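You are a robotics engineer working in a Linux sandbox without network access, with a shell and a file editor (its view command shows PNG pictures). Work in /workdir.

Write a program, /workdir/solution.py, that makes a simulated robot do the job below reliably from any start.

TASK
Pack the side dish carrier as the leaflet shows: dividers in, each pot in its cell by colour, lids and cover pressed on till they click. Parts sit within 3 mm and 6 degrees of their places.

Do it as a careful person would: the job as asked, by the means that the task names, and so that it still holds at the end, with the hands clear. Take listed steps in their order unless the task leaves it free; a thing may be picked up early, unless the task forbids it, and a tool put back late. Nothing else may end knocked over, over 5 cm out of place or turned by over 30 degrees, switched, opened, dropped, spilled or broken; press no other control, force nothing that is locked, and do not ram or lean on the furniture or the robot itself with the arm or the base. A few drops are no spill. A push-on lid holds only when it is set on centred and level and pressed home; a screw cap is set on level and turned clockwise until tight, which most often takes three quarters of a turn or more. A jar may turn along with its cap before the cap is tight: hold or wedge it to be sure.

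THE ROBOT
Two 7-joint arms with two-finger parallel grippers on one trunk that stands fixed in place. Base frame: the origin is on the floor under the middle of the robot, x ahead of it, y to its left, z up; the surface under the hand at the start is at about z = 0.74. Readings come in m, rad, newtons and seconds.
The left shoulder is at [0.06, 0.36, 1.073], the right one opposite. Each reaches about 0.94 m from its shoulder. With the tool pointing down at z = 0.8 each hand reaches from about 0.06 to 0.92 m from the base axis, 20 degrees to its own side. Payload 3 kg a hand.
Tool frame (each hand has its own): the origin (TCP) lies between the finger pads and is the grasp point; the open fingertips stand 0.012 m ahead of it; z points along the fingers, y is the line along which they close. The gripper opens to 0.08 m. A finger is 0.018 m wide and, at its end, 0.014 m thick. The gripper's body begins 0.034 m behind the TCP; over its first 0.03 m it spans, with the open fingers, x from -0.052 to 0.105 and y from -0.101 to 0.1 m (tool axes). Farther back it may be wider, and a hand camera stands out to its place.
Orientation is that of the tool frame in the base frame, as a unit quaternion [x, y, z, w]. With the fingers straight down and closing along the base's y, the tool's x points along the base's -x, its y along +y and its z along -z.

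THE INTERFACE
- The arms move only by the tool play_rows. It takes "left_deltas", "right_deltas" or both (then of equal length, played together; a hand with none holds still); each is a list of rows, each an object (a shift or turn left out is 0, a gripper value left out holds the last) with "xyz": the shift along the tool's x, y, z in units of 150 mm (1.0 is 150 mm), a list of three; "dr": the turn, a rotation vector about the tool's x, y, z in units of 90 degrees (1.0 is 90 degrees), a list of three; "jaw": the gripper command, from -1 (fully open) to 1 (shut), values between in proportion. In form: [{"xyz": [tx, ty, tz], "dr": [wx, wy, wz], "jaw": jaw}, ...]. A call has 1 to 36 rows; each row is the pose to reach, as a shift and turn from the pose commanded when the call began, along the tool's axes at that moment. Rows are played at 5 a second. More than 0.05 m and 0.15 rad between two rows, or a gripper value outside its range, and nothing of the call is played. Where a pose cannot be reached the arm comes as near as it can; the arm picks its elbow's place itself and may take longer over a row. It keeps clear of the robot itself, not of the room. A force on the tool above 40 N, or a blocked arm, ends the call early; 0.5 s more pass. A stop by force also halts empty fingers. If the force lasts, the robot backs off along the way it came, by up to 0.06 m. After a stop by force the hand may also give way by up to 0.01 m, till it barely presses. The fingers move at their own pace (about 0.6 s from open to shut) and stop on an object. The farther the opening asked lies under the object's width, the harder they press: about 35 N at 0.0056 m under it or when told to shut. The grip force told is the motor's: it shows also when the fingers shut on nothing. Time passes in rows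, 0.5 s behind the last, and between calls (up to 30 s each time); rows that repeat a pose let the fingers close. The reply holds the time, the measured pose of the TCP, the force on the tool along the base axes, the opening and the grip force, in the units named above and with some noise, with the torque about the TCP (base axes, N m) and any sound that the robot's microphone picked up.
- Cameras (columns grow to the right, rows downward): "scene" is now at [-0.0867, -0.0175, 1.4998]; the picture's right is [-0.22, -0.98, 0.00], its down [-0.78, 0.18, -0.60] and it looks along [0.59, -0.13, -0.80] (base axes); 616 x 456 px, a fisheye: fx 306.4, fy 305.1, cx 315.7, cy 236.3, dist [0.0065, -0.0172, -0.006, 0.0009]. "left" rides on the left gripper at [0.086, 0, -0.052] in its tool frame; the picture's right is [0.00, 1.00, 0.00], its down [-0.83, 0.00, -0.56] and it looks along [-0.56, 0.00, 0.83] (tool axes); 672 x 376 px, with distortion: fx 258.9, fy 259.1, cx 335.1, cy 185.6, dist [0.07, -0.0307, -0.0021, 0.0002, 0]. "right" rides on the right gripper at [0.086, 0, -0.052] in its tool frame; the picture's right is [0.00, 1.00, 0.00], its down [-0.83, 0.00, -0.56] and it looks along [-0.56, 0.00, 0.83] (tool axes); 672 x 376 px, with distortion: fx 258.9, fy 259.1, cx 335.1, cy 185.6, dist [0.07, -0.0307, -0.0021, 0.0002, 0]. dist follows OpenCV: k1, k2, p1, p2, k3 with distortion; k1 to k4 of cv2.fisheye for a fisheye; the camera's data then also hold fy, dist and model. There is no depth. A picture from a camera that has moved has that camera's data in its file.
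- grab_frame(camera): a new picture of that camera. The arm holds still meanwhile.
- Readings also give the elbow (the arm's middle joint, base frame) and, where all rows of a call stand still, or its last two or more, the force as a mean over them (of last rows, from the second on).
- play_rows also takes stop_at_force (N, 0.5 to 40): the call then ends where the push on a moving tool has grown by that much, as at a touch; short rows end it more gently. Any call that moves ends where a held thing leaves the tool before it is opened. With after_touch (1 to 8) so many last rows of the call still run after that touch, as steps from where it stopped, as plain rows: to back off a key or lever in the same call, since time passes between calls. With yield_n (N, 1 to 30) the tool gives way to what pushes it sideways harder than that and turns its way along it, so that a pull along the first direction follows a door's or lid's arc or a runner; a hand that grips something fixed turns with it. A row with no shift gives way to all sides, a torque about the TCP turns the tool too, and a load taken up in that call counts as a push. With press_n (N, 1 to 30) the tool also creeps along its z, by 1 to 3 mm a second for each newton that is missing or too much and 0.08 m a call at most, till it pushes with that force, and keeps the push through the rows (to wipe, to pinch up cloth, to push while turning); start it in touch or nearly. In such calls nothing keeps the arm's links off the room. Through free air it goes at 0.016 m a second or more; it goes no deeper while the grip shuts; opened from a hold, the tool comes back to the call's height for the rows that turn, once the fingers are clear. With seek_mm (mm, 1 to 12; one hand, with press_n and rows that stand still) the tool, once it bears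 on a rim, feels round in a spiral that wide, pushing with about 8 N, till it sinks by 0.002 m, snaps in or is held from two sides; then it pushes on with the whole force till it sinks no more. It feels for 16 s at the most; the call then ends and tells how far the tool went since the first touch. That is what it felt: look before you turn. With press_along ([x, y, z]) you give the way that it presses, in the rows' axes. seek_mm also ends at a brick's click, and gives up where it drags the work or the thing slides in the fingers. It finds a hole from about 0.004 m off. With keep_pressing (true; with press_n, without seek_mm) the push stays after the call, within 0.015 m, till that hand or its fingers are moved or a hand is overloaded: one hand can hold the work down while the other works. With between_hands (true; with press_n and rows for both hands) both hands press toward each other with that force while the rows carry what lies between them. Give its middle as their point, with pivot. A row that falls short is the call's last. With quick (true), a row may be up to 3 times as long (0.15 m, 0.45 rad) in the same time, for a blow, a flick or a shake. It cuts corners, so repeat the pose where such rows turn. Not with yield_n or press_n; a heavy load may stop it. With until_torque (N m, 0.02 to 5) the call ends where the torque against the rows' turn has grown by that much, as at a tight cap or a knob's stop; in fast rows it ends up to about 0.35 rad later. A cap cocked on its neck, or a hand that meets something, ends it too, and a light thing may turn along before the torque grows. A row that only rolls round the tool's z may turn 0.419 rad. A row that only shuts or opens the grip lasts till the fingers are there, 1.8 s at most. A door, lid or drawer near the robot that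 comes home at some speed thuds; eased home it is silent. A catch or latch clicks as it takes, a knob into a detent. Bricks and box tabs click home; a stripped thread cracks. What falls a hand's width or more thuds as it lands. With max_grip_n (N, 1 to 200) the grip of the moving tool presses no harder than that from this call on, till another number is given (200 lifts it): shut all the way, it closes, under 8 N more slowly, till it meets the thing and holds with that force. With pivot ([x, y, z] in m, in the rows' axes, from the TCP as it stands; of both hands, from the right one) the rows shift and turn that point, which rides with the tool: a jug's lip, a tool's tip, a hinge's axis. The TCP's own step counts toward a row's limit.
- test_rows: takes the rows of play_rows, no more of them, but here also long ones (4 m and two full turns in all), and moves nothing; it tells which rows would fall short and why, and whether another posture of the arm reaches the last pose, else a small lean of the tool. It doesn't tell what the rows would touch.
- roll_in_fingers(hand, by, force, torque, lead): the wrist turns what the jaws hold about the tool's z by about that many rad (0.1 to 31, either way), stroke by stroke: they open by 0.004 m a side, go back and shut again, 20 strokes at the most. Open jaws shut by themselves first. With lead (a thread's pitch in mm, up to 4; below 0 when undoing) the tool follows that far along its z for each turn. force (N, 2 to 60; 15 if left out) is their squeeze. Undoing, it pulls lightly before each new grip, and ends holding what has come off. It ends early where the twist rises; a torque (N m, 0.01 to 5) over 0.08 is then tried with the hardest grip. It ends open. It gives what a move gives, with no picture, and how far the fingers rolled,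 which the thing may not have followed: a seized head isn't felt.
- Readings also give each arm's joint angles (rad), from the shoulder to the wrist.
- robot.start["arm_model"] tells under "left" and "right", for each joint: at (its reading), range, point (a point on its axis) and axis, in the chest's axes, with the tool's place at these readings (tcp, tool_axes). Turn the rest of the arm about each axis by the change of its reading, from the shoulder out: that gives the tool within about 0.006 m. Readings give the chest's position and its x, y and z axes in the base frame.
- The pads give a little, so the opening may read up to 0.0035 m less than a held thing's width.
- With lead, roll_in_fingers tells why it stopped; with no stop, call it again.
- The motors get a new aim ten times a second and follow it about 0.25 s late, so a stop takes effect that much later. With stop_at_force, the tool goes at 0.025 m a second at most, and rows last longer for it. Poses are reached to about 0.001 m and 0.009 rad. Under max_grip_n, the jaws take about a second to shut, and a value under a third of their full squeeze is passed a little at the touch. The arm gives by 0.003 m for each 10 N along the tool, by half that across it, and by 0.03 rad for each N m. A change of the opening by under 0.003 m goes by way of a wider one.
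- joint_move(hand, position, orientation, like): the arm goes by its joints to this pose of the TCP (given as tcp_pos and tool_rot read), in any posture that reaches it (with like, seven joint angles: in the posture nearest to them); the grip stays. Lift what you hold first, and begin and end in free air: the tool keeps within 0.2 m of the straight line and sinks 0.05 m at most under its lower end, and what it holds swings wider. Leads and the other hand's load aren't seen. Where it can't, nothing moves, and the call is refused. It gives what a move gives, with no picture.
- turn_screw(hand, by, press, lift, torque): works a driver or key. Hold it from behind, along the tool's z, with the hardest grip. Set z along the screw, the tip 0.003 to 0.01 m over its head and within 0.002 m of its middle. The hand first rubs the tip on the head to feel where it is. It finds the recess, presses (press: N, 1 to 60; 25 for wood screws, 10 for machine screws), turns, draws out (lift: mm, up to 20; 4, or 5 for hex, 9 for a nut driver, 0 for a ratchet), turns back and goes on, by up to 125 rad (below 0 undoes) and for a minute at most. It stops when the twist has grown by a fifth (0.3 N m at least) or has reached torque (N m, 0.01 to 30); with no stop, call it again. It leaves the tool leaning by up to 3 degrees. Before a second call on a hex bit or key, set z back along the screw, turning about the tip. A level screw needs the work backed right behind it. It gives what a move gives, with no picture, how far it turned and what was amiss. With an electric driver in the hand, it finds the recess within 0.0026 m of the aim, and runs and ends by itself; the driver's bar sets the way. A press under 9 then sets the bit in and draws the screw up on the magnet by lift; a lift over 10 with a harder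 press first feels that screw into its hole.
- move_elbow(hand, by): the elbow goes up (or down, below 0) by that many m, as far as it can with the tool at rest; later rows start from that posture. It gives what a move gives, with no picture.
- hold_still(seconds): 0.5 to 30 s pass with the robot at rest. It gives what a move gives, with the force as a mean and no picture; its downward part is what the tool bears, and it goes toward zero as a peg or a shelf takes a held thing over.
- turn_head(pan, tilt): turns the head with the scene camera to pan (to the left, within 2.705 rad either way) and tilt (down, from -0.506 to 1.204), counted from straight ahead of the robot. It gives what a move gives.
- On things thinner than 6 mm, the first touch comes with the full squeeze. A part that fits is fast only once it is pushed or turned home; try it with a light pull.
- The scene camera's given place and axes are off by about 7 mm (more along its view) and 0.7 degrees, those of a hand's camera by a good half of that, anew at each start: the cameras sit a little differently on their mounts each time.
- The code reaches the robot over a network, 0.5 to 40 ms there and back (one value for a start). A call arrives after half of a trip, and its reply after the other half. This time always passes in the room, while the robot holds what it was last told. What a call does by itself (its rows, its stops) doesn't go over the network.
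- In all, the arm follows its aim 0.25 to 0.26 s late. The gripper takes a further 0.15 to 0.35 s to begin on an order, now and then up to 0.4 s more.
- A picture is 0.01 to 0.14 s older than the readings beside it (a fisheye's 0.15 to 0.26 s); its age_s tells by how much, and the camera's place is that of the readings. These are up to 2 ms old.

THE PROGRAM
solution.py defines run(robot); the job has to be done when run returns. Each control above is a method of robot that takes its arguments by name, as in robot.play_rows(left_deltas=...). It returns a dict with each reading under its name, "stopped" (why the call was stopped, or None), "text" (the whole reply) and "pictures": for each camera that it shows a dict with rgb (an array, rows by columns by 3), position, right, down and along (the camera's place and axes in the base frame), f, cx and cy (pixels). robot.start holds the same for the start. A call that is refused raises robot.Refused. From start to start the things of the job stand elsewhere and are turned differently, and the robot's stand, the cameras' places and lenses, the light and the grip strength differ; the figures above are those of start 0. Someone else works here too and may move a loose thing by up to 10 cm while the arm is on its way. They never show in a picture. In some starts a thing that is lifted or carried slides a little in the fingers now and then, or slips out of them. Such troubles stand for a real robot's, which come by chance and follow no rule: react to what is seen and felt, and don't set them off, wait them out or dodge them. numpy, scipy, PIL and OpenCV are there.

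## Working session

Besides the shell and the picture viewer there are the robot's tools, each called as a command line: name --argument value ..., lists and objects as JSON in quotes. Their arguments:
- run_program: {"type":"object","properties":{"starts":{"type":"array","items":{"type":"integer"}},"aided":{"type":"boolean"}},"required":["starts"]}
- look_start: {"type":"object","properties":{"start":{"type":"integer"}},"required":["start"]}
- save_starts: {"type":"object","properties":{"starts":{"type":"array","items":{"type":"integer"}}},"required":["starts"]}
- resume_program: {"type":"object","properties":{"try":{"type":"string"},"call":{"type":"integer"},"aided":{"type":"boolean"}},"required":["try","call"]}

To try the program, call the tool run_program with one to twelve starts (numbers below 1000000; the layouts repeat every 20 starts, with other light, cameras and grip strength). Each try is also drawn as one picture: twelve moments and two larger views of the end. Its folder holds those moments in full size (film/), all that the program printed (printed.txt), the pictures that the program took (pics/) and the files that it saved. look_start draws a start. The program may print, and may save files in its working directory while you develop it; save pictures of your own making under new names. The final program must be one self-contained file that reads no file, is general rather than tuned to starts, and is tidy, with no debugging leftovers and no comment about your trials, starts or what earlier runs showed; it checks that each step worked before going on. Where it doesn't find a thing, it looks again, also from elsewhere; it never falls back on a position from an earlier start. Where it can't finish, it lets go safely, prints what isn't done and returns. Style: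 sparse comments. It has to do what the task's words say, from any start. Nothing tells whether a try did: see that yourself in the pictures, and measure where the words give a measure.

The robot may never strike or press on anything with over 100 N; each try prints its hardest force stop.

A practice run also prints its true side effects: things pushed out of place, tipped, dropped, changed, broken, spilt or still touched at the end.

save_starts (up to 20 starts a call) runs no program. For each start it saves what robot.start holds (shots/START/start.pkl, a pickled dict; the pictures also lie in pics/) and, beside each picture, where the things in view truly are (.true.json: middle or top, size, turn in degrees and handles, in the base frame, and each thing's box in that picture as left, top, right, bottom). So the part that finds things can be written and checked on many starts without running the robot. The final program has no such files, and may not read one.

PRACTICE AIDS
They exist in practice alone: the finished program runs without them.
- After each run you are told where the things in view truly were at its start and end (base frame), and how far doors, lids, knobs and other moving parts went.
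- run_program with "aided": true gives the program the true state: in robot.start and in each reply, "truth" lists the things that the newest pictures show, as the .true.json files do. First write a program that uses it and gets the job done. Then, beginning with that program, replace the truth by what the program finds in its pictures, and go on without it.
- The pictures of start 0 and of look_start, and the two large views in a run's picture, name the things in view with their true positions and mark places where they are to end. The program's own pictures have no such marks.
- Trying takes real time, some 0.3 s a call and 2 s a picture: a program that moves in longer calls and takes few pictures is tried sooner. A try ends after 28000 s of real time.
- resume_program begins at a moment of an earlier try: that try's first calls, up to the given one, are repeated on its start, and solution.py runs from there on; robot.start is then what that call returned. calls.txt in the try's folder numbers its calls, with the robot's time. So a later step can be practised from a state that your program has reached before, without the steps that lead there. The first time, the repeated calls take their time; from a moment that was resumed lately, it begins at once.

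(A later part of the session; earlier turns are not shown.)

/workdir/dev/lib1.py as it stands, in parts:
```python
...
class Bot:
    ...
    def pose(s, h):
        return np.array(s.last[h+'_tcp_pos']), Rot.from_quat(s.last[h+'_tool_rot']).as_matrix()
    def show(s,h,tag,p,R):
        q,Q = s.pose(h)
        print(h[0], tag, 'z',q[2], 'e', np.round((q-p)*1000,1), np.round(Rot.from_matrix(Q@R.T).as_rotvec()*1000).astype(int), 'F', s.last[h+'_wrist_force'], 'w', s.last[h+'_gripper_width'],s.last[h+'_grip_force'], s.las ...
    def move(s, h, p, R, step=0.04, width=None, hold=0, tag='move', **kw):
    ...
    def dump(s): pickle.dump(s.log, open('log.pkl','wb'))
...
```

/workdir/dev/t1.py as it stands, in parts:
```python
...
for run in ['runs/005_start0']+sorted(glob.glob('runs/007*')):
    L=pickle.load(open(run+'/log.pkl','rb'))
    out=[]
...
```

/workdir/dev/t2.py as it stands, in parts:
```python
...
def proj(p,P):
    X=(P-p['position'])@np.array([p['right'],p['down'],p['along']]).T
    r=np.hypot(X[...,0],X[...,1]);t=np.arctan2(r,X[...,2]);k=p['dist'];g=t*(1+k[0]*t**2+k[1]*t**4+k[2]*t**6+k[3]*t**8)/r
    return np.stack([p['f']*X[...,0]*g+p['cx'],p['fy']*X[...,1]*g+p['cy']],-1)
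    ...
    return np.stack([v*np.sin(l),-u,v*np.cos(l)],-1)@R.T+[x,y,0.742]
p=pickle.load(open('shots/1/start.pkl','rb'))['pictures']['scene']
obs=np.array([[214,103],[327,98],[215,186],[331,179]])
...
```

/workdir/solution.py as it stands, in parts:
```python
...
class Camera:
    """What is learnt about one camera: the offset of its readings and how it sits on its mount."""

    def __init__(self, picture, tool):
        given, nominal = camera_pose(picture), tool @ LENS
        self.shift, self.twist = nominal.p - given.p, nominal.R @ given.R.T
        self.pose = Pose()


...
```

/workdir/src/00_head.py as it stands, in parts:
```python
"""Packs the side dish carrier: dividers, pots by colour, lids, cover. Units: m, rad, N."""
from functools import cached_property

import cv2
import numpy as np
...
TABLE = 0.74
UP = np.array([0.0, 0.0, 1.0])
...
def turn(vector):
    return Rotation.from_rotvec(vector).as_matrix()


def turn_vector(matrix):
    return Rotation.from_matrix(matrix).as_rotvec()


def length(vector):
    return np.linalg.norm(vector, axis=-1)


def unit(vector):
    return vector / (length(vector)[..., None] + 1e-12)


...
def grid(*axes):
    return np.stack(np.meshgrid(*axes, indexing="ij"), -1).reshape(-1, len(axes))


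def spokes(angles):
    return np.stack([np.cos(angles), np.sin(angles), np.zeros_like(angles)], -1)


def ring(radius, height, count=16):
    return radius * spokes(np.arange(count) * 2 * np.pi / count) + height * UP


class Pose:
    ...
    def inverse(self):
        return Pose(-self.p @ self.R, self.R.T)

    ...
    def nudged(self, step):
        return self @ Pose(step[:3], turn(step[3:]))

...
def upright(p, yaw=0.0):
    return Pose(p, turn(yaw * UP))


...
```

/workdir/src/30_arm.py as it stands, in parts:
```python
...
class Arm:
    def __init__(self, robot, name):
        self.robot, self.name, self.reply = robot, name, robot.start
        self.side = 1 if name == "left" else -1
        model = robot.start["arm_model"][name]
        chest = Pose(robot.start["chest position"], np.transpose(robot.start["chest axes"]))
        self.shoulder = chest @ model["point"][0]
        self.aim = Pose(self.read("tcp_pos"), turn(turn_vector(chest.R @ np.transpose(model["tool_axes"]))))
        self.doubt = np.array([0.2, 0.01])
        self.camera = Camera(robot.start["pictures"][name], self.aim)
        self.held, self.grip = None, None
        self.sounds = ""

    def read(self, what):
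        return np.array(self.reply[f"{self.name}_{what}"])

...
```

View /workdir/dev/m.png

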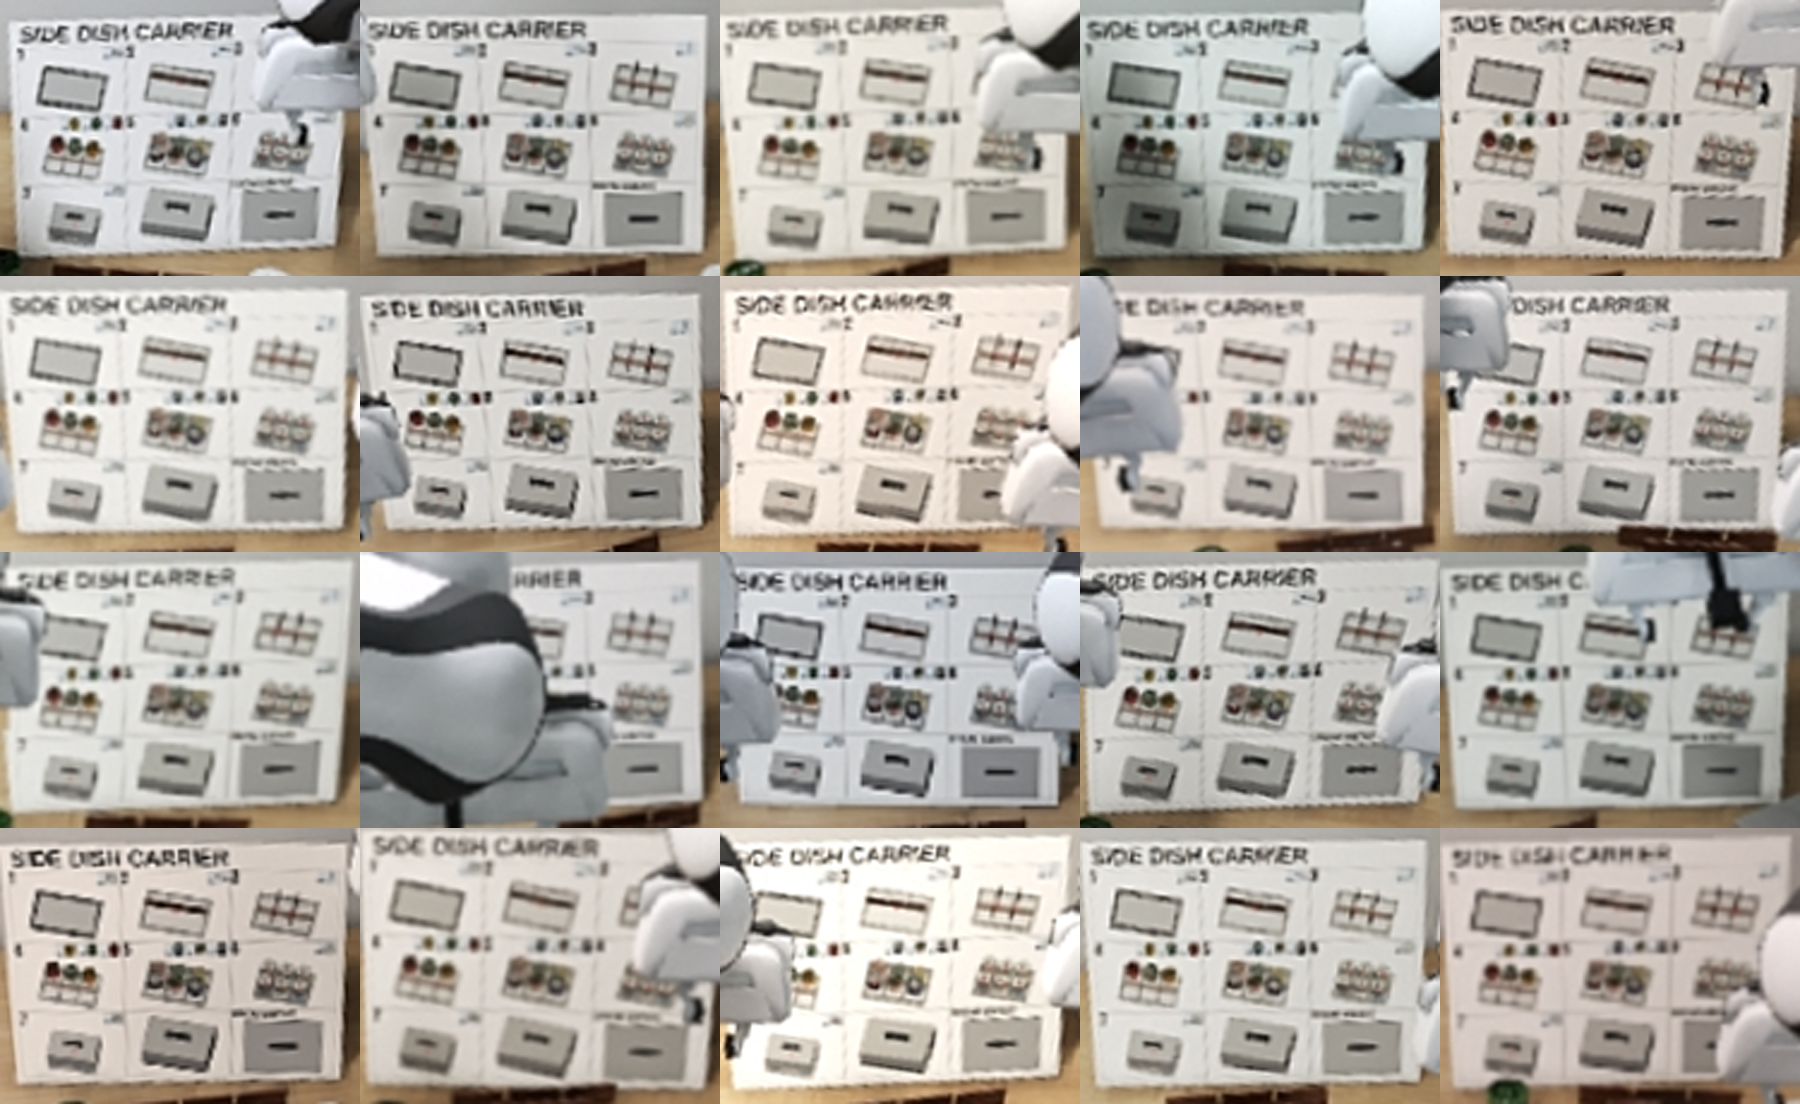

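```bash
cd /workdir && cat > src/10_view.py <<'E'

# ---------------------------------------------------------------- pictures

LENS = Pose([0.0863, 0, -0.052], turn([0, -0.5969, 0]) @ turn(np.pi / 2 * UP))
FINGERTIP = grid([-0.011, 0.011], [-0.001, 0.017], [-0.012, 0.014])
FINGER = np.vstack([grid([-0.011, 0.011], [0, 0.018], [-0.004]), grid([-0.015, 0.015], [0, 0.045], [-0.04])])
PALM = grid([-0.04, 0.04], [-0.105, 0.105], [-0.034, -0.25])
CAMERA_BODY = grid([0, 0.11], [-0.07, 0.07], [-0.034, -0.12])


def camera_pose(picture):
    axes = np.transpose([picture["right"], picture["down"], picture["along"]])
    return Pose(picture["position"], turn(turn_vector(axes)))


def opponent_colours(rgb):
    """Warmth, redness beyond that of the table's wood, and brightness, freed of the colour cast."""
    pixels = rgb[::3, ::3].reshape(-1, 3).astype(float)
    pixels = pixels[(pixels.min(1) > 30) & (pixels.max(1) < 245)]
    cast = np.ones(3)
    for tolerance in (0.16, 0.08, 0.05):
        grey = pixels[(np.ptp(pixels / cast, axis=1) < tolerance * pixels.max(1)) & (pixels.min(1) > 70)]
        if len(grey) > 50:
            cast = np.median(grey / grey.mean(1, keepdims=True), 0)
    r, g, b = (pixels / cast).T
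    wood = (r - b > 0.2 * r) & (r - b < 0.55 * r) & (r > g) & (g > b)
    hue = np.median((r - g)[wood] / (g - b)[wood]) if wood.sum() > 50 else 0.75
    r, g, b = cv2.split(cv2.GaussianBlur(rgb / cast, (0, 0), 0.6))
    return np.dstack([r - b, r - g - np.clip(hue, 0.6, 0.9) * (g - b), g]).astype(np.float32)


class Camera:
    """What is learnt about one camera: the offset of its readings and how it sits on its mount."""

    def __init__(self, picture, tool):
        given, nominal = camera_pose(picture), tool @ LENS
        self.shift, self.twist = nominal.p - given.p, nominal.R @ given.R.T
        self.mount = Pose()
        self.calibrated = False


class View:
    def __init__(self, picture, camera):
        self.picture, self.camera = picture, camera
        given = camera_pose(picture)
        self.nominal = Pose(given.p + camera.shift, camera.twist @ given.R)
        self.colours = opponent_colours(picture["rgb"])
        self.clear = np.pad(np.ones(np.subtract(self.colours.shape[:2], 8), np.uint8), 4)

    @property
    def pose(self):
        return self.nominal @ self.camera.mount

    def project(self, points):
        local = self.pose.inverse() @ points
        depth = np.maximum(local[..., 2], length(local[..., :2]) / 8)
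        x, y = local[..., 0] / depth, local[..., 1] / depth
        k1, k2, p1, p2, k3 = self.picture["dist"]
        r = np.minimum(x * x + y * y, 2.6)
        gain = 1 + r * (k1 + r * (k2 + r * k3)) + 2 * (p1 * y + p2 * x)
        return np.stack([self.picture["f"] * (x * gain + p2 * r) + self.picture["cx"],
                         self.picture["fy"] * (y * gain + p1 * r) + self.picture["cy"]], -1).astype(np.float32)

    def sample(self, points):
        """The colours at a table of points, and which of them the picture shows."""
        pixels = self.project(points)
        return (cv2.remap(self.colours, pixels, None, cv2.INTER_CUBIC),
                cv2.remap(self.clear, pixels, None, cv2.INTER_NEAREST) > 0)

    def hide(self, corners):
        cv2.fillConvexPoly(self.clear, cv2.convexHull(self.project(corners).astype(np.int32)), 0)

    def hide_fingers(self, tool, opening):
        for side in (-1, 1):
            for corners in (FINGERTIP, FINGER):
                self.hide(tool @ ((corners + [0, opening / 2, 0]) * [1, side, 1]))

E
cat > src/20_things.py <<'E'

# ---------------------------------------------------------------- things

# How the opponent colours change outward across an edge.
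TO_WOOD, FROM_BROWN, FROM_DARK, FROM_WHITE, ANY_CHANGE = (1, 0, 0), (0, -2, 0), (0, 0, 0.6), (0.33, 0, -0.6), (0, 0, 0)


def arc(radius, height, middle, half, count, cue):
    out = spokes(middle[:, None] + half[:, None] * (2 * np.arange(count) + 1 - count) / count)
    return radius * out + height * UP, np.cross(UP, out), out, cue, 1


def bar(start, end, outward, count, cue, shown=1):
    start, end, outward = (np.reshape(value, (-1, 1, 3)) for value in (start, end, outward))
    points = start + (end - start) * np.linspace(0.08, 0.92, count)[:, None]
    return points, end - start, outward, cue, np.reshape(shown, (-1, 1, 1))


def sides(half_x, half_y, height):
    """Ends, outward direction and distance from the middle for each side of a level rectangle."""
    for out in spokes(np.arange(4) * np.pi / 2).round():
        half, along = np.array([half_x, half_y, 0]), np.cross(UP, out)
        yield (out - along) * half + height * UP, (out + along) * half + height * UP, out, abs(out) @ half


def box_outline(half_x, half_y, bottom, top, eye, count, cue):
    for start, end, out, offset in sides(half_x, half_y, 0):
        facing, along = eye @ out > offset, np.cross(UP, out)
        yield bar(start + top * UP, end + top * UP, out + UP, count, cue, facing != (eye[:, 2] > top))
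        yield bar(start + bottom * UP, end + bottom * UP, out - UP, count, cue, facing != (eye[:, 2] < bottom))
        yield bar(end + bottom * UP, end + top * UP, out + along, count, cue, facing != ((eye - end) @ along > 0))


class Thing:
    """A part, with its origin under its middle. It rests on the table or rides with a holder."""

    solids = []  # half length, half width, corner radius, bottom, top
    round = False
    rest = 0.0
    grip_height = 0.0

    def __init__(self, name):
        self.name, self.holder, self.local = name, None, None

    @property
    def pose(self):
        return self.holder.pose @ self.local if self.holder else self.local

    @pose.setter
    def pose(self, pose):
        self.local = self.holder.pose.inverse() @ pose if self.holder else pose

    def ride_with(self, holder):
        self.holder, self.pose = holder, self.pose

    def distance(self, points):
        x, y, z = np.moveaxis(self.pose.inverse() @ points, -1, 0)
        nearest = np.inf
        for half_x, half_y, corner, bottom, top in self.solids:
            level = beyond(abs(x) - half_x + corner, abs(y) - half_y + corner) - corner
            nearest = np.minimum(nearest, beyond(level, np.maximum(bottom - z, z - top)))
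        return nearest

    def outline(self, eye, count):
        """Edge points as seen from each eye, with their normals, their cues and whether they show."""
        edges = [np.broadcast_arrays(*edge, eye[:, None]) for edge in self.edges(eye, count)]
        points, along, outward, cues, shown, eyes = (np.concatenate(column, 1) for column in zip(*edges))
        normals = unit(np.cross(along, points - eyes))
        return points, normals * np.sign(dot(normals, outward))[..., None], cues, shown[..., 0] > 0


class Pan(Thing):
    solids = [(0.1085, 0.0745, 0, 0, 0.016), (0.103, 0.069, 0, 0, 0.026)]
    floor = 0.004

    def edges(self, eye, count):
        for flange, rim in zip(sides(0.10826, 0.07433, 0.0159), sides(0.10296, 0.06903, 0.02585)):
            beside = eye @ flange[2]
            wider = (flange[3] - beside) * (eye[:, 2] - rim[0][2]) > (rim[3] - beside) * (eye[:, 2] - flange[0][2])
            yield bar(*np.where(wider[:, None, None], flange[:3], rim[:3]).swapaxes(0, 1), 2 * count, TO_WOOD)


class Divider(Thing):
    rest, grip_height = 0.005, 0.032

    def __init__(self, name, half_length):
        super().__init__(name)
        self.solids = [(half_length, 0.0015, 0, 0, 0.034)]

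    def edges(self, eye, count):
        return box_outline(self.solids[0][0] - 0.0002, 0.0015, 0, 0.034, eye, count, FROM_BROWN)


class Pot(Thing):
    solids = [(0.026, 0.026, 0.026, 0, 0.046)]
    round, grip_height = True, 0.0475

    def edges(self, eye, count):
        foot, rim, low, high = 0.0229, 0.0258, 0.001, 0.0448
        near = np.arctan2(eye[:, 1], eye[:, 0])
        half = np.arccos(np.clip((foot + (rim - foot) * eye[:, 2] / high) / (length(eye[:, :2]) + 1e-9), -1, 1))
        yield arc(rim, high, near + np.pi, np.pi - half, 3 * count, ANY_CHANGE)
        yield arc(foot, low, near, half, count, ANY_CHANGE)[:4] + (half[:, None, None] > 0.5,)
        for out in (spokes(near + half), spokes(near - half)):
            yield bar(foot * out + low * UP, rim * out + high * UP, out, count // 2, ANY_CHANGE, half > 1)


class Lid(Thing):
    solids = [(0.029, 0.029, 0.029, 0, 0.009), (0.008, 0.008, 0.008, 0, 0.023)]
    round, grip_height = True, 0.0235

    def edges(self, eye, count):
        near = np.arctan2(eye[:, 1], eye[:, 0])
        yield arc(0.0291, 0.0091, near, np.full(len(eye), np.pi), 4 * count, FROM_WHITE)


class Cover(Thing):
    solids = [(0.108, 0.074, 0, 0, 0.057), (0.04, 0.007, 0, 0, 0.084)]
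    grip_height = 0.076

    def edges(self, eye, count):
        for start, end, out, offset in sides(0.10755, 0.0737, 0.05705):
            yield bar(start, end, out, 2 * count, TO_WOOD, eye @ out < offset)
        for start, end, out, offset in sides(0.0393, 0.0066, 0.0824):
            yield bar(start, end, out, count, FROM_DARK, eye @ out < offset)

E
cat > src/25_fit.py <<'E'

# ---------------------------------------------------------------- matching outlines

def contrast(change, cues):
    return np.where(cues.any(-1), dot(change, cues), length(change * [1, 1.2, 0.5]))


def hidden(points, eye, things):
    rays = points[:, None] + (eye - points)[:, None] * np.linspace(0.1, 0.9, 40)[:, None] ** 2
    blocked = np.zeros(len(points), bool)
    for thing in things:
        if thing.distance(rays[::4, ::4]).min() < 0.03:
            blocked |= thing.distance(rays).min(1) < 0.001
    return blocked


class Match:
    """The edges that a view shows within some pixels of a thing's outline."""

    def __init__(self, view, thing, others, window):
        pose, eye = thing.pose, view.pose.p
        points, normals, cues, shown = (column[0] for column in thing.outline((pose.inverse() @ eye)[None], 12))
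        points, normals, cues = pose @ points[shown], normals[shown] @ pose.R.T, cues[shown]
        pixel = length(points - eye)[:, None] / view.picture["f"]
        steps = np.arange(-window - 1.5, window + 1.51, 0.25)
        colours, clear = view.sample(points[:, None] + (normals * pixel)[:, None] * steps[:, None])
        slope, steps = contrast(colours[:, 8:] - colours[:, :-8], cues[:, None]), steps[5:-5]
        before, here, after = slope[:, :-2], slope[:, 1:-1], slope[:, 2:]
        peaks = np.where((here > before) & (here >= after), here, 0)
        best = np.arange(len(points)), np.argmax(peaks / (1 + (steps / window) ** 2), 1)
        bend = np.minimum(before + after - 2 * here, -1e-6)[best]
        usable = clear[:, 4:-4].all(1) & ~hidden(points, eye, [other for other in others if other is not thing])
        self.points, self.normals = points, normals / pixel
        self.offsets = steps[best[1]] + 0.125 * (before - after)[best] / bend
        self.weights = usable * np.clip(peaks[best] / 8 - 0.4, 0, 1)
        self.seen = usable.mean()
        self.support = (self.weights * (abs(self.offsets) < 1.2)).sum() / max(usable.sum(), 1)

    def rates(self, frame):
        """Pixels by which each edge point moves for shifts along and turns about a frame's axes."""
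        return np.hstack([self.normals @ frame.R, np.cross(self.points - frame.p, self.normals) @ frame.R])


def fit(views, slacks, others, windows=(4, 2.5, 1.5, 1.5), mount_slack=(0,) * 6):
    """Moves things (and the camera's mount) within their slack till the outlines lie on the edges."""
    camera = views[0].camera
    slack = np.concatenate([*slacks.values(), mount_slack])
    used = np.zeros(len(slack))
    for window in windows:
        rates, offsets, weights = [], [], []
        for index, thing in enumerate(slacks):
            for view in views:
                match = Match(view, thing, others, window)
                rate = np.zeros((len(match.points), len(slack)))
                rate[:, 6 * index:6 * index + 6] = match.rates(thing.pose @ Pose(thing.grip_height * UP))
                rate[:, -6:] = -match.rates(view.pose)
                rates.append(rate * slack)
                offsets.append(np.clip(match.offsets, -20, 20))
                weights.append(match.weights)
        rates, offsets, weights = (np.concatenate(rows) for rows in (rates, offsets, weights))
        step = np.zeros(len(slack))
        for scale in window * np.array([1, 0.5, 0.3, 0.25, 0.25, 0.25]):
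            weighted = rates.T * weights / (1 + ((offsets - rates @ step) / scale) ** 2)
            step = np.linalg.solve(weighted @ rates + np.eye(len(slack)), weighted @ offsets - used)
        used += step
        *steps, mount_step = (step * slack).reshape(-1, 6)
        for thing, own in zip(slacks, steps):
            grip = Pose(thing.grip_height * UP)
            thing.local = (thing.local @ grip).nudged(own) @ grip.inverse()
        camera.mount = camera.mount.nudged(mount_step)

E
python - <<'E'
import re
s=open('/workdir/src/00_head.py').read()
s=s.replace("from functools import cached_property\n\n","")
s=s.replace('''def length(vector):
    return np.linalg.norm(vector, axis=-1)
''','''def dot(a, b):
    return np.einsum("...i,...i", a, b)


def length(vector):
    return np.sqrt(dot(vector, vector))


def beyond(a, b):
    """Signed distance from a right-angled corner, given those from its two faces."""
    return np.hypot(np.maximum(a, 0), np.maximum(b, 0)) + np.minimum(np.maximum(a, b), 0)
''')
open('/workdir/src/00_head.py','w').write(s)
E
cat > dev/off.py <<'E'
import glob,pickle,json,time,sys
for f in sorted(glob.glob('/workdir/src/*.py')): exec(compile(open(f).read(),f,'exec'))
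np.set_printoptions(suppress=True,linewidth=220,precision=2)
def load(run):
    run=glob.glob(f'/workdir/runs/{run}')[0]; n=int(run.split('start')[1].split('_')[0])
    try: S=pickle.load(open(run+'/start.pkl','rb'))
    except FileNotFoundError: S=pickle.load(open(f'/workdir/shots/{n}/start.pkl','rb'))
    L=pickle.load(open(run+'/log.pkl','rb'))
    cams={h:Camera(S['pictures'][h],Pose(S[h+'_tcp_pos'],turn(turn_vector(np.transpose(S['chest axes'])@np.transpose(S['arm_model'][h]['tool_axes']))))) for h in('left','right')}
    class Views(list):
        def __getitem__(s,i):
            v=list.__getitem__(s,i)
            if v is None:
                e=L[i];v=s[i]=View(e[1],cams[e[0]]);v.hand=e[0];v.tool=v.nominal@LENS.inverse();v.entry=e
                v.hide_fingers(v.tool,e[2].get(e[0]+'_gripper_width',0.08))
            return v
    return Views([None]*len(L)),cams,n
COL=['red','green','yellow','black','white','blue']
def truth(n):
    T=json.load(open(f'/workdir/shots/{n%20}/pics/000_scene.true.json'))['things'];out=[]
    for t in T:
        nm=t['name']
        th=Pan('pan') if 'pan' in nm else Divider('long',.0995) if 'long' in nm else Divider('short',.0655) if 'short' in nm else Lid('lid') if 'lid' in nm else Cover('cover') if 'cover' in nm else Pot(COL[[k in nm for k in('kimchi','spinach','radish','black','sprout','seaweed')].index(True)])
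        th.pose=upright([*t['centre'][:2],TABLE+th.rest],np.radians(t.get('yaw') or 0));th.true=th.pose;out.append(th)
    return out
def draw(v,things,sc=2,crop=None,others=None):
    im=v.picture['rgb'][...,::-1].copy(); im[v.clear==0]=im[v.clear==0]*[1,.7,1]
    im=cv2.resize(im,None,fx=sc,fy=sc,interpolation=cv2.INTER_CUBIC)
    for t in things:
        m=Match(v,t,things if others is None else others,1.5)
        for u,w,o in zip(v.project(m.points),m.weights,m.offsets):
            if abs(u).max()<2000: cv2.circle(im,tuple(map(int,np.round(((u+.5)*sc-.5)*16))),14,(0,255,0) if w>.3 and abs(o)<1.2 else (255,0,255),-1,cv2.LINE_AA,4)
    if crop is not None:
        u=v.project(crop[0]);w,h=crop[1:];im=cv2.getRectSubPix(im,(int(w*sc),int(h*sc)),(float(round(u[0]*sc)),float(round(u[1]*sc))))
    return np.ascontiguousarray(im[::-1,::-1])
def sheet(ims,cols,out='/workdir/dev/m.png'):
    ims=list(ims)
    while len(ims)%cols: ims.append(0*ims[0])
    cv2.imwrite(out,np.vstack([np.hstack(ims[i:i+cols]) for i in range(0,len(ims),cols)]))
E
cat > dev/t3.py <<'E'
from off import *
M={}
for s in (1,2,3,7,9,11,12,17):
    V,cams,n=load(f'007_start{s}')
    for h,I in (('right',[0,1,2,3]),('left',[5,6,7,8])):
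        if I[-1]>=len(V): continue
        T=truth(n);t0=time.time()
        sl={t:[.01,.01,0,0,0,0 if t.round else .1] for t in T if not isinstance(t,(Divider,Cover))}
        fit([V[i] for i in I],sl,T,(8,6,4,2.5,1.5,1.5),[.004]*3+[.006]*3)
        m=cams[h].mount;E=np.array([(t.pose.p-t.true.p)[:2]*1000 for t in sl]);M[s,h]=(m.p,m.R)
        print(s,h[0],m.p*1000,turn_vector(m.R)*1000,'pan',E[0],round((T[0].pose.yaw-T[0].true.yaw)*1000,1),'pots',np.round(length(E[1:7]),1),'lids',np.round(length(E[7:]),1),E[7:].mean(0),round(time.time()-t0,1))
    if s==1: sheet([draw(V[i],T,1.4) for i in (0,1,4,6)],2)
pickle.dump(M,open('mounts.pkl','wb'))
E
cd dev && python t3.py
```

```text
1 r [ 0.32  1.24 -4.68] [-1.57  0.77 -7.57] pan [-0.13 -0.3 ] 4.3 pots [8.8 0.8 9.8 1.5 2.9 0.8] lids [0.6 0.8 0.2 0.7 0.4 0.7] [ 0.21 -0.1 ] 0.6
1 l [-2.78  3.74  1.39] [-1.47 -6.58  1.87] pan [-0.26  0.88] 1.7 pots [1.4 0.6 6.6 1.1 1.3 0.5] lids [0.6 1.  1.  1.7 0.8 1.6] [0.11 0.93] 0.6
2 r [ 1.26 -5.66  1.55] [-3.87  3.47  4.22] pan [ 0.04 -0.41] 6.0 pots [8.4 1.4 6.5 0.7 3.  2.1] lids [0.4 0.1 0.6 0.5 0.6 0.3] [-0.05  0.36] 0.6
2 l [-0.65  2.77 -2.37] [-3.96  2.97 -6.81] pan [-0.29 -0.52] 7.1 pots [0.7 1.2 7.5 0.6 2.5 0.3] lids [0.2 0.3 0.2 0.5 0.6 0.9] [-0.09  0.21] 0.6
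3 r [3.53 5.61 9.49] [-6.16  0.11  4.32] pan [1.12 0.26] -1.1 pots [ 2.   0.7 12.2  1.2  2.9  1.3] lids [0.8 1.  0.2 0.3 0.4 0.4] [0.39 0.11] 0.6
3 l [ 0.35  0.92 -5.41] [ 0.9  -2.06  1.43] pan [0.63 0.22] 1.0 pots [6.8 0.6 6.2 0.7 2.  0.8] lids [0.5 0.7 0.2 0.2 0.4 0.5] [ 0.25 -0.1 ] 0.6
7 r [ 1.16 -3.45 -4.8 ] [ 0.21 -1.12 -4.99] pan [-0.65 -1.03] 4.0 pots [0.3 1.1 6.9 1.3 1.6 0.9] lids [0.7 0.2 1.  0.4 0.4 0.9] [0.21 0.37] 0.6
7 l [ 2.74 -1.74 -2.34] [ 5.46  2.45 -1.3 ] pan [-0.55  0.17] 3.1 pots [0.5 0.8 1.3 0.4 2.8 0.6] lids [0.6 0.9 1.  0.7 1.  1.5] [0.09 0.92] 0.6
9 r [-0.41 -0.68  1.28] [4.03 1.31 3.04] pan [ 0.02 -0.23] 1.1 pots [0.3 0.5 6.8 0.9 3.1 0.1] lids [0.5 0.5 0.2 0.5 0.3 0.4] [-0.14 -0.14] 0.6
9 l [-0.43 -0.72  3.5 ] [-1.04  2.18 -2.93] pan [0.12 0.64] 4.9 pots [0.3 0.2 1.9 0.7 2.9 1. ] lids [0.5 0.5 0.2 0.6 0.8 1. ] [0.26 0.31] 0.6
11 r [-1.96  4.97  2.44] [ 2.29 -0.05 -8.58] pan [0.1  0.08] 1.7 pots [0.7 0.6 8.1 1.4 8.6 0.4] lids [0.2 0.6 0.9 0.6 0.4 0.3] [ 0.25 -0.11] 0.6
12 r [ 2.23 -1.52  1.73] [ 5.64  1.67 -1.32] pan [-0.25 -0.29] 1.1 pots [14.2  1.1  7.1  0.7  1.1  0.8] lids [1.1 1.2 0.3 0.9 0.6 0.4] [ 0.34 -0.01] 0.6
12 l [-1.9  -2.74  6.07] [-7.98  2.13  4.28] pan [-0.5   0.24] -2.8 pots [1.  1.7 1.6 0.9 1.5 1.1] lids [1.  0.7 0.8 0.8 0.9 1.1] [-0.12  0.31] 0.6
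17 r [ 0.67  1.56 -3.41] [-3.24  4.05  3.27] pan [ 0.26 -0.03] -8.1 pots [1.4 0.7 8.7 1.7 1.5 1.2] lids [1.1 0.8 0.7 0.9 0.3 1.1] [-0.06  0.49] 0.6
17 l [-1.13 -4.33 -4.14] [-3.36 -3.   -4.41] pan [-0.17  0.04] -3.1 pots [0.7 0.9 2.4 0.6 2.5 0.6] lids [0.2 0.1 0.2 0.5 0.8 0.9] [0.06 0.21] 0.6
```

View /workdir/dev/m.png

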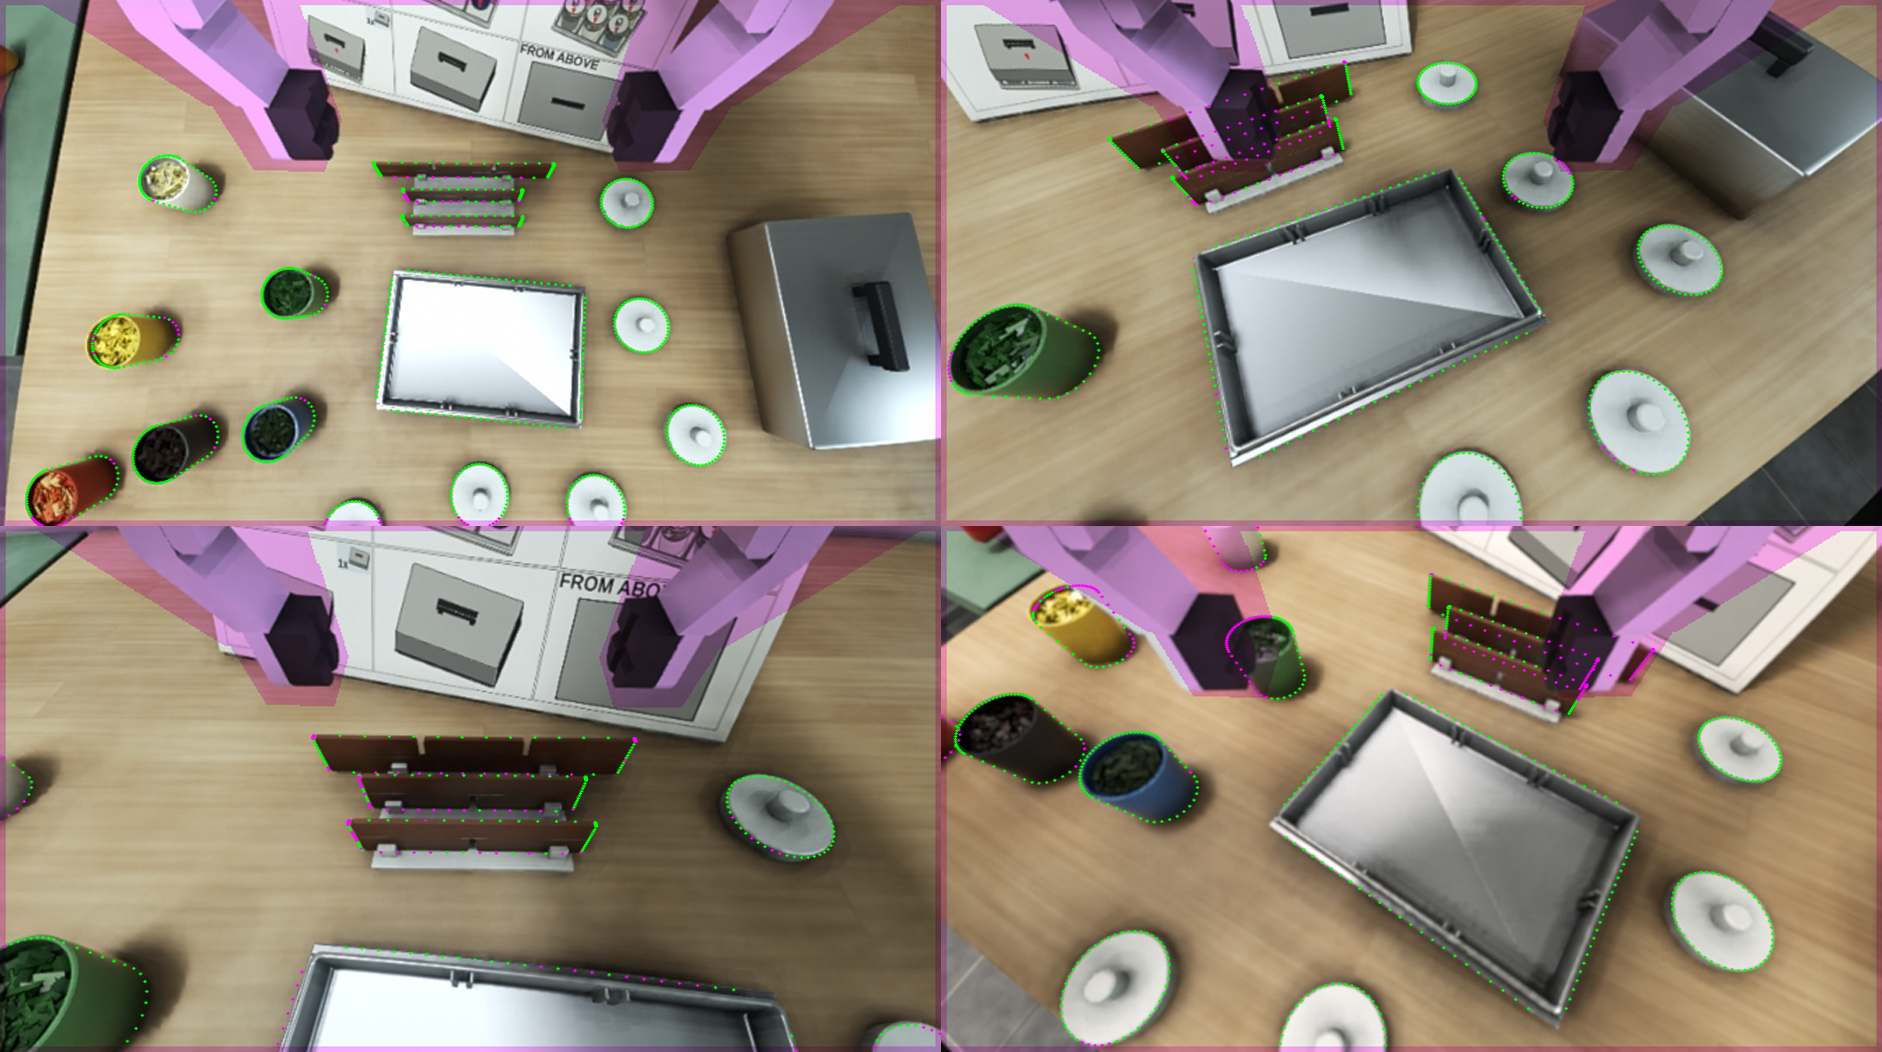

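```bash
cd /workdir/dev && cat > t4.py <<'E'
from off import *
import collections
M=pickle.load(open('mounts.pkl','rb'));C=collections.defaultdict(list)
for s in (1,2,3,7,9,12,17):
    V,cams,n=load(f'007_start{s}')
    for h in cams: cams[h].mount=Pose(*M[s,h])
    T=truth(n)
    for i in range(len(V)):
        v=V[i]
        for t in T[1:]:
            if isinstance(t,Pot):
                e=t.pose.inverse()@v.pose.p
                if length(e[:2])<.3*e[2]: P=ring(.0248,.044,24);k=' top'
                else: P=np.vstack([.025*spokes(np.arctan2(e[1],e[0])+np.linspace(-.7,.7,8))+z*UP for z in(.025,.035)]);k=''
            elif isinstance(t,Lid): P=ring(.02,.009);k=''
            else: P=grid(np.linspace(-.05,.05,12),[0],[.028]);k=''
            c,ok=v.sample((t.pose@P)[None]);ok=ok[0]&~hidden(t.pose@P,v.pose.p,[o for o in T if o is not t])
            if ok.mean()>.8:
                w,r,g=np.median(c[0][ok],0);b=g+max(w,0)*.5+10
                C[t.name+k].append([w/b,r/b,b])
    if s==1:
        sheet([draw(V[4],T,5,(T[0].pose@[-.09,.06,.02],180,100)),draw(V[4],T,5,(T[0].pose@[.09,.06,.02],180,100))],2)
for k in sorted(C): print(k,len(C[k]),*np.percentile(C[k],[0,10,50,90,100],axis=0).T)
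E
python t4.py
```

```text
black 35 [0.2  0.23 0.28 0.36 0.38] [0.01 0.02 0.03 0.06 0.08] [35.74 39.45 45.19 65.59 77.45]
black top 6 [0.13 0.13 0.17 0.23 0.24] [0.01 0.02 0.03 0.04 0.04] [ 42.37  53.54  73.33 107.9  119.61]
blue 34 [-0.55 -0.43 -0.27 -0.13 -0.01] [-0.04  0.    0.03  0.07  0.09] [49.51 51.92 61.49 70.17 80.31]
blue top 8 [-0.29 -0.24 -0.19 -0.13 -0.12] [-0.01  0.    0.02  0.04  0.06] [ 86.44  89.23 106.65 131.02 141.08]
green 44 [0.12 0.15 0.21 0.26 0.31] [-0.51 -0.45 -0.38 -0.25 -0.2 ] [ 64.5   66.59  80.94 100.55 136.17]
green top 2 [0.15 0.15 0.15 0.15 0.15] [-0.28 -0.27 -0.27 -0.26 -0.26] [ 94.67  97.23 107.48 117.74 120.3 ]
lid 236 [-0.06 -0.04 -0.01  0.02  0.07] [-0.05 -0.03 -0.01  0.01  0.04] [109.29 158.42 222.36 262.79 277.21]
long 37 [0.34 0.42 0.55 0.61 0.65] [0.15 0.19 0.25 0.29 0.33] [37.32 41.59 53.98 66.39 83.03]
red 19 [0.72 0.77 0.9  0.93 0.94] [0.39 0.44 0.62 0.67 0.69] [58.59 65.32 74.67 89.75 96.97]
red top 1 [0.32 0.32 0.32 0.32 0.32] [0.19 0.19 0.19 0.19 0.19] [194.92 194.92 194.92 194.92 194.92]
short 91 [0.29 0.4  0.5  0.57 0.63] [0.12 0.18 0.22 0.28 0.33] [ 37.89  46.21  68.38  93.01 129.65]
white 19 [0.1  0.15 0.22 0.26 0.28] [-0.02 -0.02 -0.01 -0.    0.01] [137.87 139.91 155.67 187.66 192.63]
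yellow 26 [0.51 0.59 0.64 0.65 0.67] [-0.14 -0.12 -0.07 -0.02 -0.  ] [120.62 125.27 143.12 177.17 181.72]
yellow top 4 [0.22 0.23 0.29 0.33 0.34] [-0.07 -0.07 -0.06 -0.06 -0.06] [185.84 190.75 207.88 218.39 220.46]
```

View /workdir/dev/m.png

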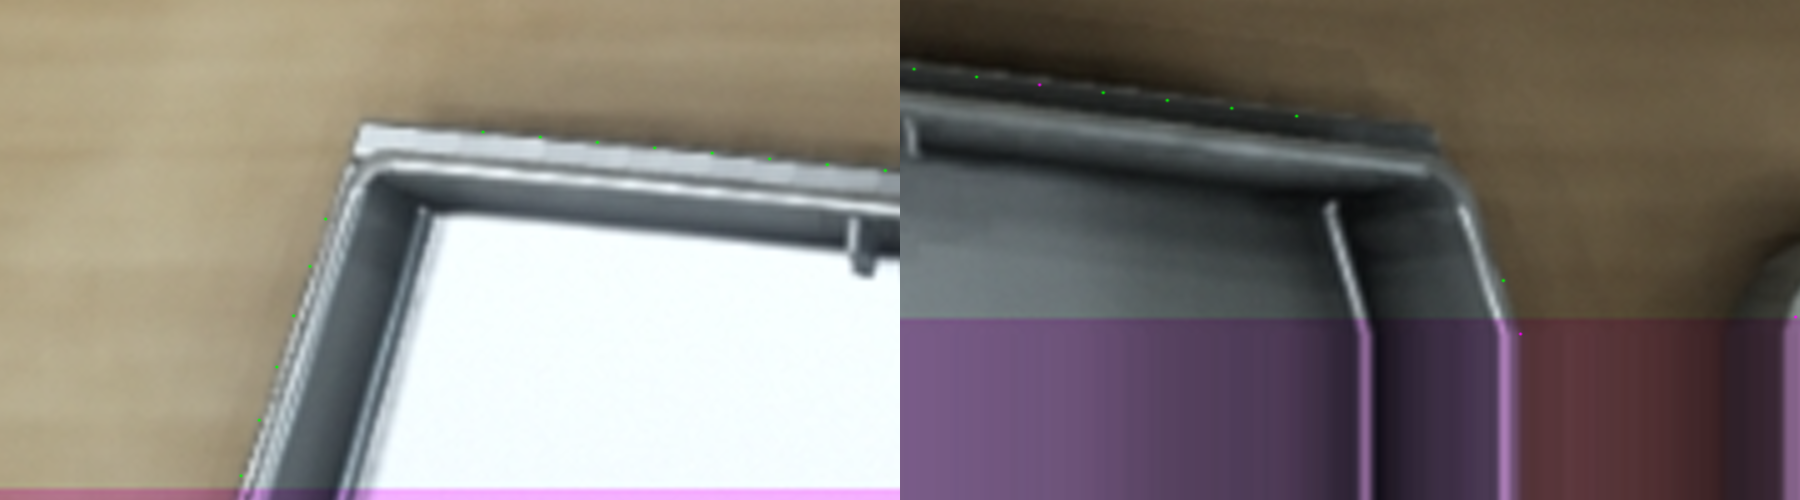

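```bash
cd /workdir && ls runs/007_start1 runs/007_start1/pics | head -30; head -c 600 shots/1/pics/000_scene.true.json; echo; for f in runs/007_start1/*.txt runs/007_start1/*.json; do echo "== $f"; head -c 500 $f; done
```

```text
runs/007_start1:
calls.txt
film
film.png
log.pkl
pics
printed.txt
solution.py
start.pkl
trace.txt

runs/007_start1/pics:
000_left.json
000_left.png
000_right.json
000_right.png
000_scene.json
000_scene.png
004_right.json
004_right.png
006_right.json
006_right.png
008_right.json
008_right.png
011_right.json
011_right.png
013_right.json
013_right.png
017_left.json
017_left.png
{"time_s": 0.0, "things": [{"name": "carrier pan", "centre": [0.461, -0.165, 0.753], "size": [0.217, 0.149, 0.026], "yaw": -95.0, "tilt": 0, "foot_top_z": [0.74, 0.766], "box": [268, 212, 347, 263]}, {"name": "long divider", "centre": [0.659, -0.142, 0.762], "size": [0.199, 0.003, 0.034], "yaw": -90.0, "tilt": 0, "foot_top_z": [0.745, 0.779], "box": [254, 184, 310, 203]}, {"name": "short divider", "centre": [0.599, -0.141, 0.762], "size": [0.131, 0.003, 0.034], "yaw": -90.0, "tilt": 0, "foot_top_z": [0.745, 0.779], "box": [267, 197, 306, 213]}, {"name": "short divider", "centre": [0.629, -0.14
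== runs/007_start1/calls.txt
1 3.2 s play_rows
2 5.3 s play_rows
3 5.4 s grab_frame
4 7.3 s play_rows
5 7.4 s grab_frame
6 9.7 s play_rows
7 9.8 s grab_frame
8 12.8 s play_rows
9 12.8 s grab_frame
10 16.4 s play_rows
11 16.4 s grab_frame
12 19.4 s play_rows
13 22.9 s play_rows
14 22.9 s grab_frame
15 25.1 s play_rows
16 25.1 s grab_frame
17 27.5 s play_rows
18 27.5 s grab_frame
19 30.5 s play_rows
20 30.5 s grab_frame
21 34.3 s play_rows
== runs/007_start1/printed.txt
== runs/007_start1/trace.txt
#1 t3.2 l n13 [0.4187 0.5207 1.0001] y0.20 e[-1.3  0.7  0.1] [ 2 -4 -2] F[-0.7, -0.5, -0.6] w0.0801    | [-0.113, -0.393, -0.312, 2.662, -0.157, 0.859, -0.101]
#2 t5.3 r n8 [ 0.543  -0.1512  1.0724] y-0.00 e[-0.6 -1.2  1.3] [0 0 0] F[0.6, 0.4, -0.4] w0.0799    | [0.136, 0.204, 0.23, 1.766, 0.113, 1.597, 0.353]
#3 picture 0 right
#4 t7.3 r n7 [ 0.4261 -0.1852  0.9311] y-0.50 e[-0.6  1.  -1.1] [ 1  1 -1] F[0.6, 1.0, 0.8] w0.0799    | [0.154, -0.147, 0.262, 2.621, 0.227, 0.768, 0.74]
#5 picture 1 r== runs/007_start1/*.jsonhead: cannot open 'runs/007_start1/*.json' for reading: No such file or directory
```

```bash
cd /workdir && grep -l "0.4930" -r start0 shots/0 runs/00[2-5]* --include=*.json --include=*.txt | head; python - <<'E'
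import json
print(json.load(open('/workdir/shots/1/pics/000_scene.true.json')).keys())
E
python - <<'E'
s=open('/workdir/src/20_things.py').read()
s=s.replace('''    round, grip_height = True, 0.0475

    def edges(self, eye, count):
        foot, rim, low, high = 0.0229, 0.0258, 0.001, 0.0448
''','''    round, grip_height = True, 0.0475
    cues = {"red": (-0.1, -0.8, 0), "green": (0.3, 1, 0.1), "yellow": (-0.5, 0.5, 0.1),
            "black": (0.5, 0, 0.4), "white": (1.3, 0, -0.4), "blue": (1, 0, 0)}

    def edges(self, eye, count):
        foot, rim, low, high, cue = 0.0229, 0.0258, 0.001, 0.0448, self.cues[self.name]
''').replace('count, ANY_CHANGE)','count, cue)').replace('2, ANY_CHANGE,','2, cue,')
open('/workdir/src/20_things.py','w').write(s)
E
cd dev; python t3.py
```

```text
dict_keys(['time_s', 'things'])
1 r [ 0.39  1.14 -4.58] [-1.76  0.54 -8.05] pan [-0.18 -0.3 ] 5.2 pots [2.1 0.3 0.7 1.9 1.8 0.2] lids [0.8 0.9 0.3 0.7 0.4 0.8] [ 0.24 -0.15] 0.5
1 l [-2.72  3.67  1.47] [-1.63 -6.69  1.17] pan [-0.23  0.92] 2.5 pots [0.6 0.3 0.6 1.5 0.9 0.4] lids [0.5 1.  1.  1.7 0.8 1.6] [0.24 0.91] 0.5
2 r [ 1.44 -5.5   1.57] [-3.24  2.78  4.69] pan [ 0.06 -0.46] 5.4 pots [4.7 2.  2.8 0.9 3.  2.4] lids [0.4 0.2 0.7 0.5 0.6 0.2] [-0.09  0.36] 0.5
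2 l [-0.51  2.7  -2.09] [-4.06  2.59 -7.51] pan [-0.27 -0.46] 7.9 pots [0.4 0.8 0.4 0.8 1.5 0.3] lids [0.3 0.3 0.1 0.7 0.7 1.1] [0.08 0.27] 0.5
3 r [3.87 5.71 9.5 ] [-5.71 -1.1   5.24] pan [1.18 0.2 ] -2.3 pots [2.6 1.3 2.6 1.6 2.8 1.9] lids [0.9 1.1 0.3 0.4 0.4 0.2] [0.33 0.15] 0.5
3 l [ 0.39  1.01 -5.27] [ 1.25 -2.16  1.16] pan [0.65 0.23] 1.3 pots [0.7 0.3 0.8 0.9 1.7 0.9] lids [0.6 0.8 0.3 0.2 0.3 0.6] [ 0.3  -0.05] 0.6
7 r [ 1.27 -3.41 -4.74] [ 0.62 -1.46 -5.46] pan [-0.71 -1.05] 4.3 pots [1.5 0.5 1.4 1.4 4.7 0.4] lids [0.7 0.2 0.9 0.3 0.4 1. ] [0.19 0.32] 0.5
7 l [ 2.95 -1.84 -1.93] [ 5.25  1.74 -1.85] pan [-0.54  0.16] 3.5 pots [1.4 0.4 1.1 0.7 1.3 0.3] lids [0.6 0.9 1.2 0.9 1.3 1.6] [0.23 1.02] 0.6
9 r [-0.32 -0.73  1.33] [3.91 0.99 3.19] pan [ 0.02 -0.26] 0.9 pots [1.7 0.7 1.  1.1 2.9 0.8] lids [0.4 0.5 0.2 0.4 0.3 0.5] [-0.14 -0.15] 0.6
9 l [-0.4  -0.68  3.69] [-0.76  2.07 -3.23] pan [0.1  0.66] 5.3 pots [1.  0.3 0.7 0.8 1.1 1. ] lids [0.4 0.5 0.3 0.7 1.  1.2] [0.31 0.39] 0.6
11 r [-1.86  5.19  2.48] [ 3.16 -0.38 -8.56] pan [0.08 0.07] 1.6 pots [1.9 0.9 1.4 1.6 3.6 0.4] lids [0.3 0.6 0.9 0.5 0.4 0.3] [ 0.23 -0.12] 0.6
12 r [ 2.34 -1.36  1.71] [ 6.51  1.2  -0.4 ] pan [-0.25 -0.35] 0.1 pots [2.  0.9 3.2 1.4 1.8 0.7] lids [1.1 1.2 0.3 0.8 0.5 0.8] [ 0.24 -0.03] 0.5
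12 l [-1.98 -2.53  6.09] [-7.22  2.47  3.1 ] pan [-0.43  0.26] -1.6 pots [0.4 0.6 0.9 1.2 1.7 1. ] lids [0.9 0.7 0.6 0.8 0.8 0.9] [0.04 0.27] 0.6
17 r [ 1.18  1.7  -3.4 ] [-2.57  2.21  6.64] pan [ 0.37 -0.06] -11.7 pots [3.1 2.1 2.9 2.4 4.5 2.8] lids [1.9 1.3 1.2 1.5 0.6 1.9] [-0.28  0.69] 0.6
17 l [-0.98 -4.32 -3.81] [-3.25 -3.41 -5.07] pan [-0.11  0.07] -2.5 pots [0.7 0.6 0.5 0.8 1.6 0.4] lids [0.3 0.2 0.4 0.8 1.  1.1] [0.21 0.29] 0.6
```

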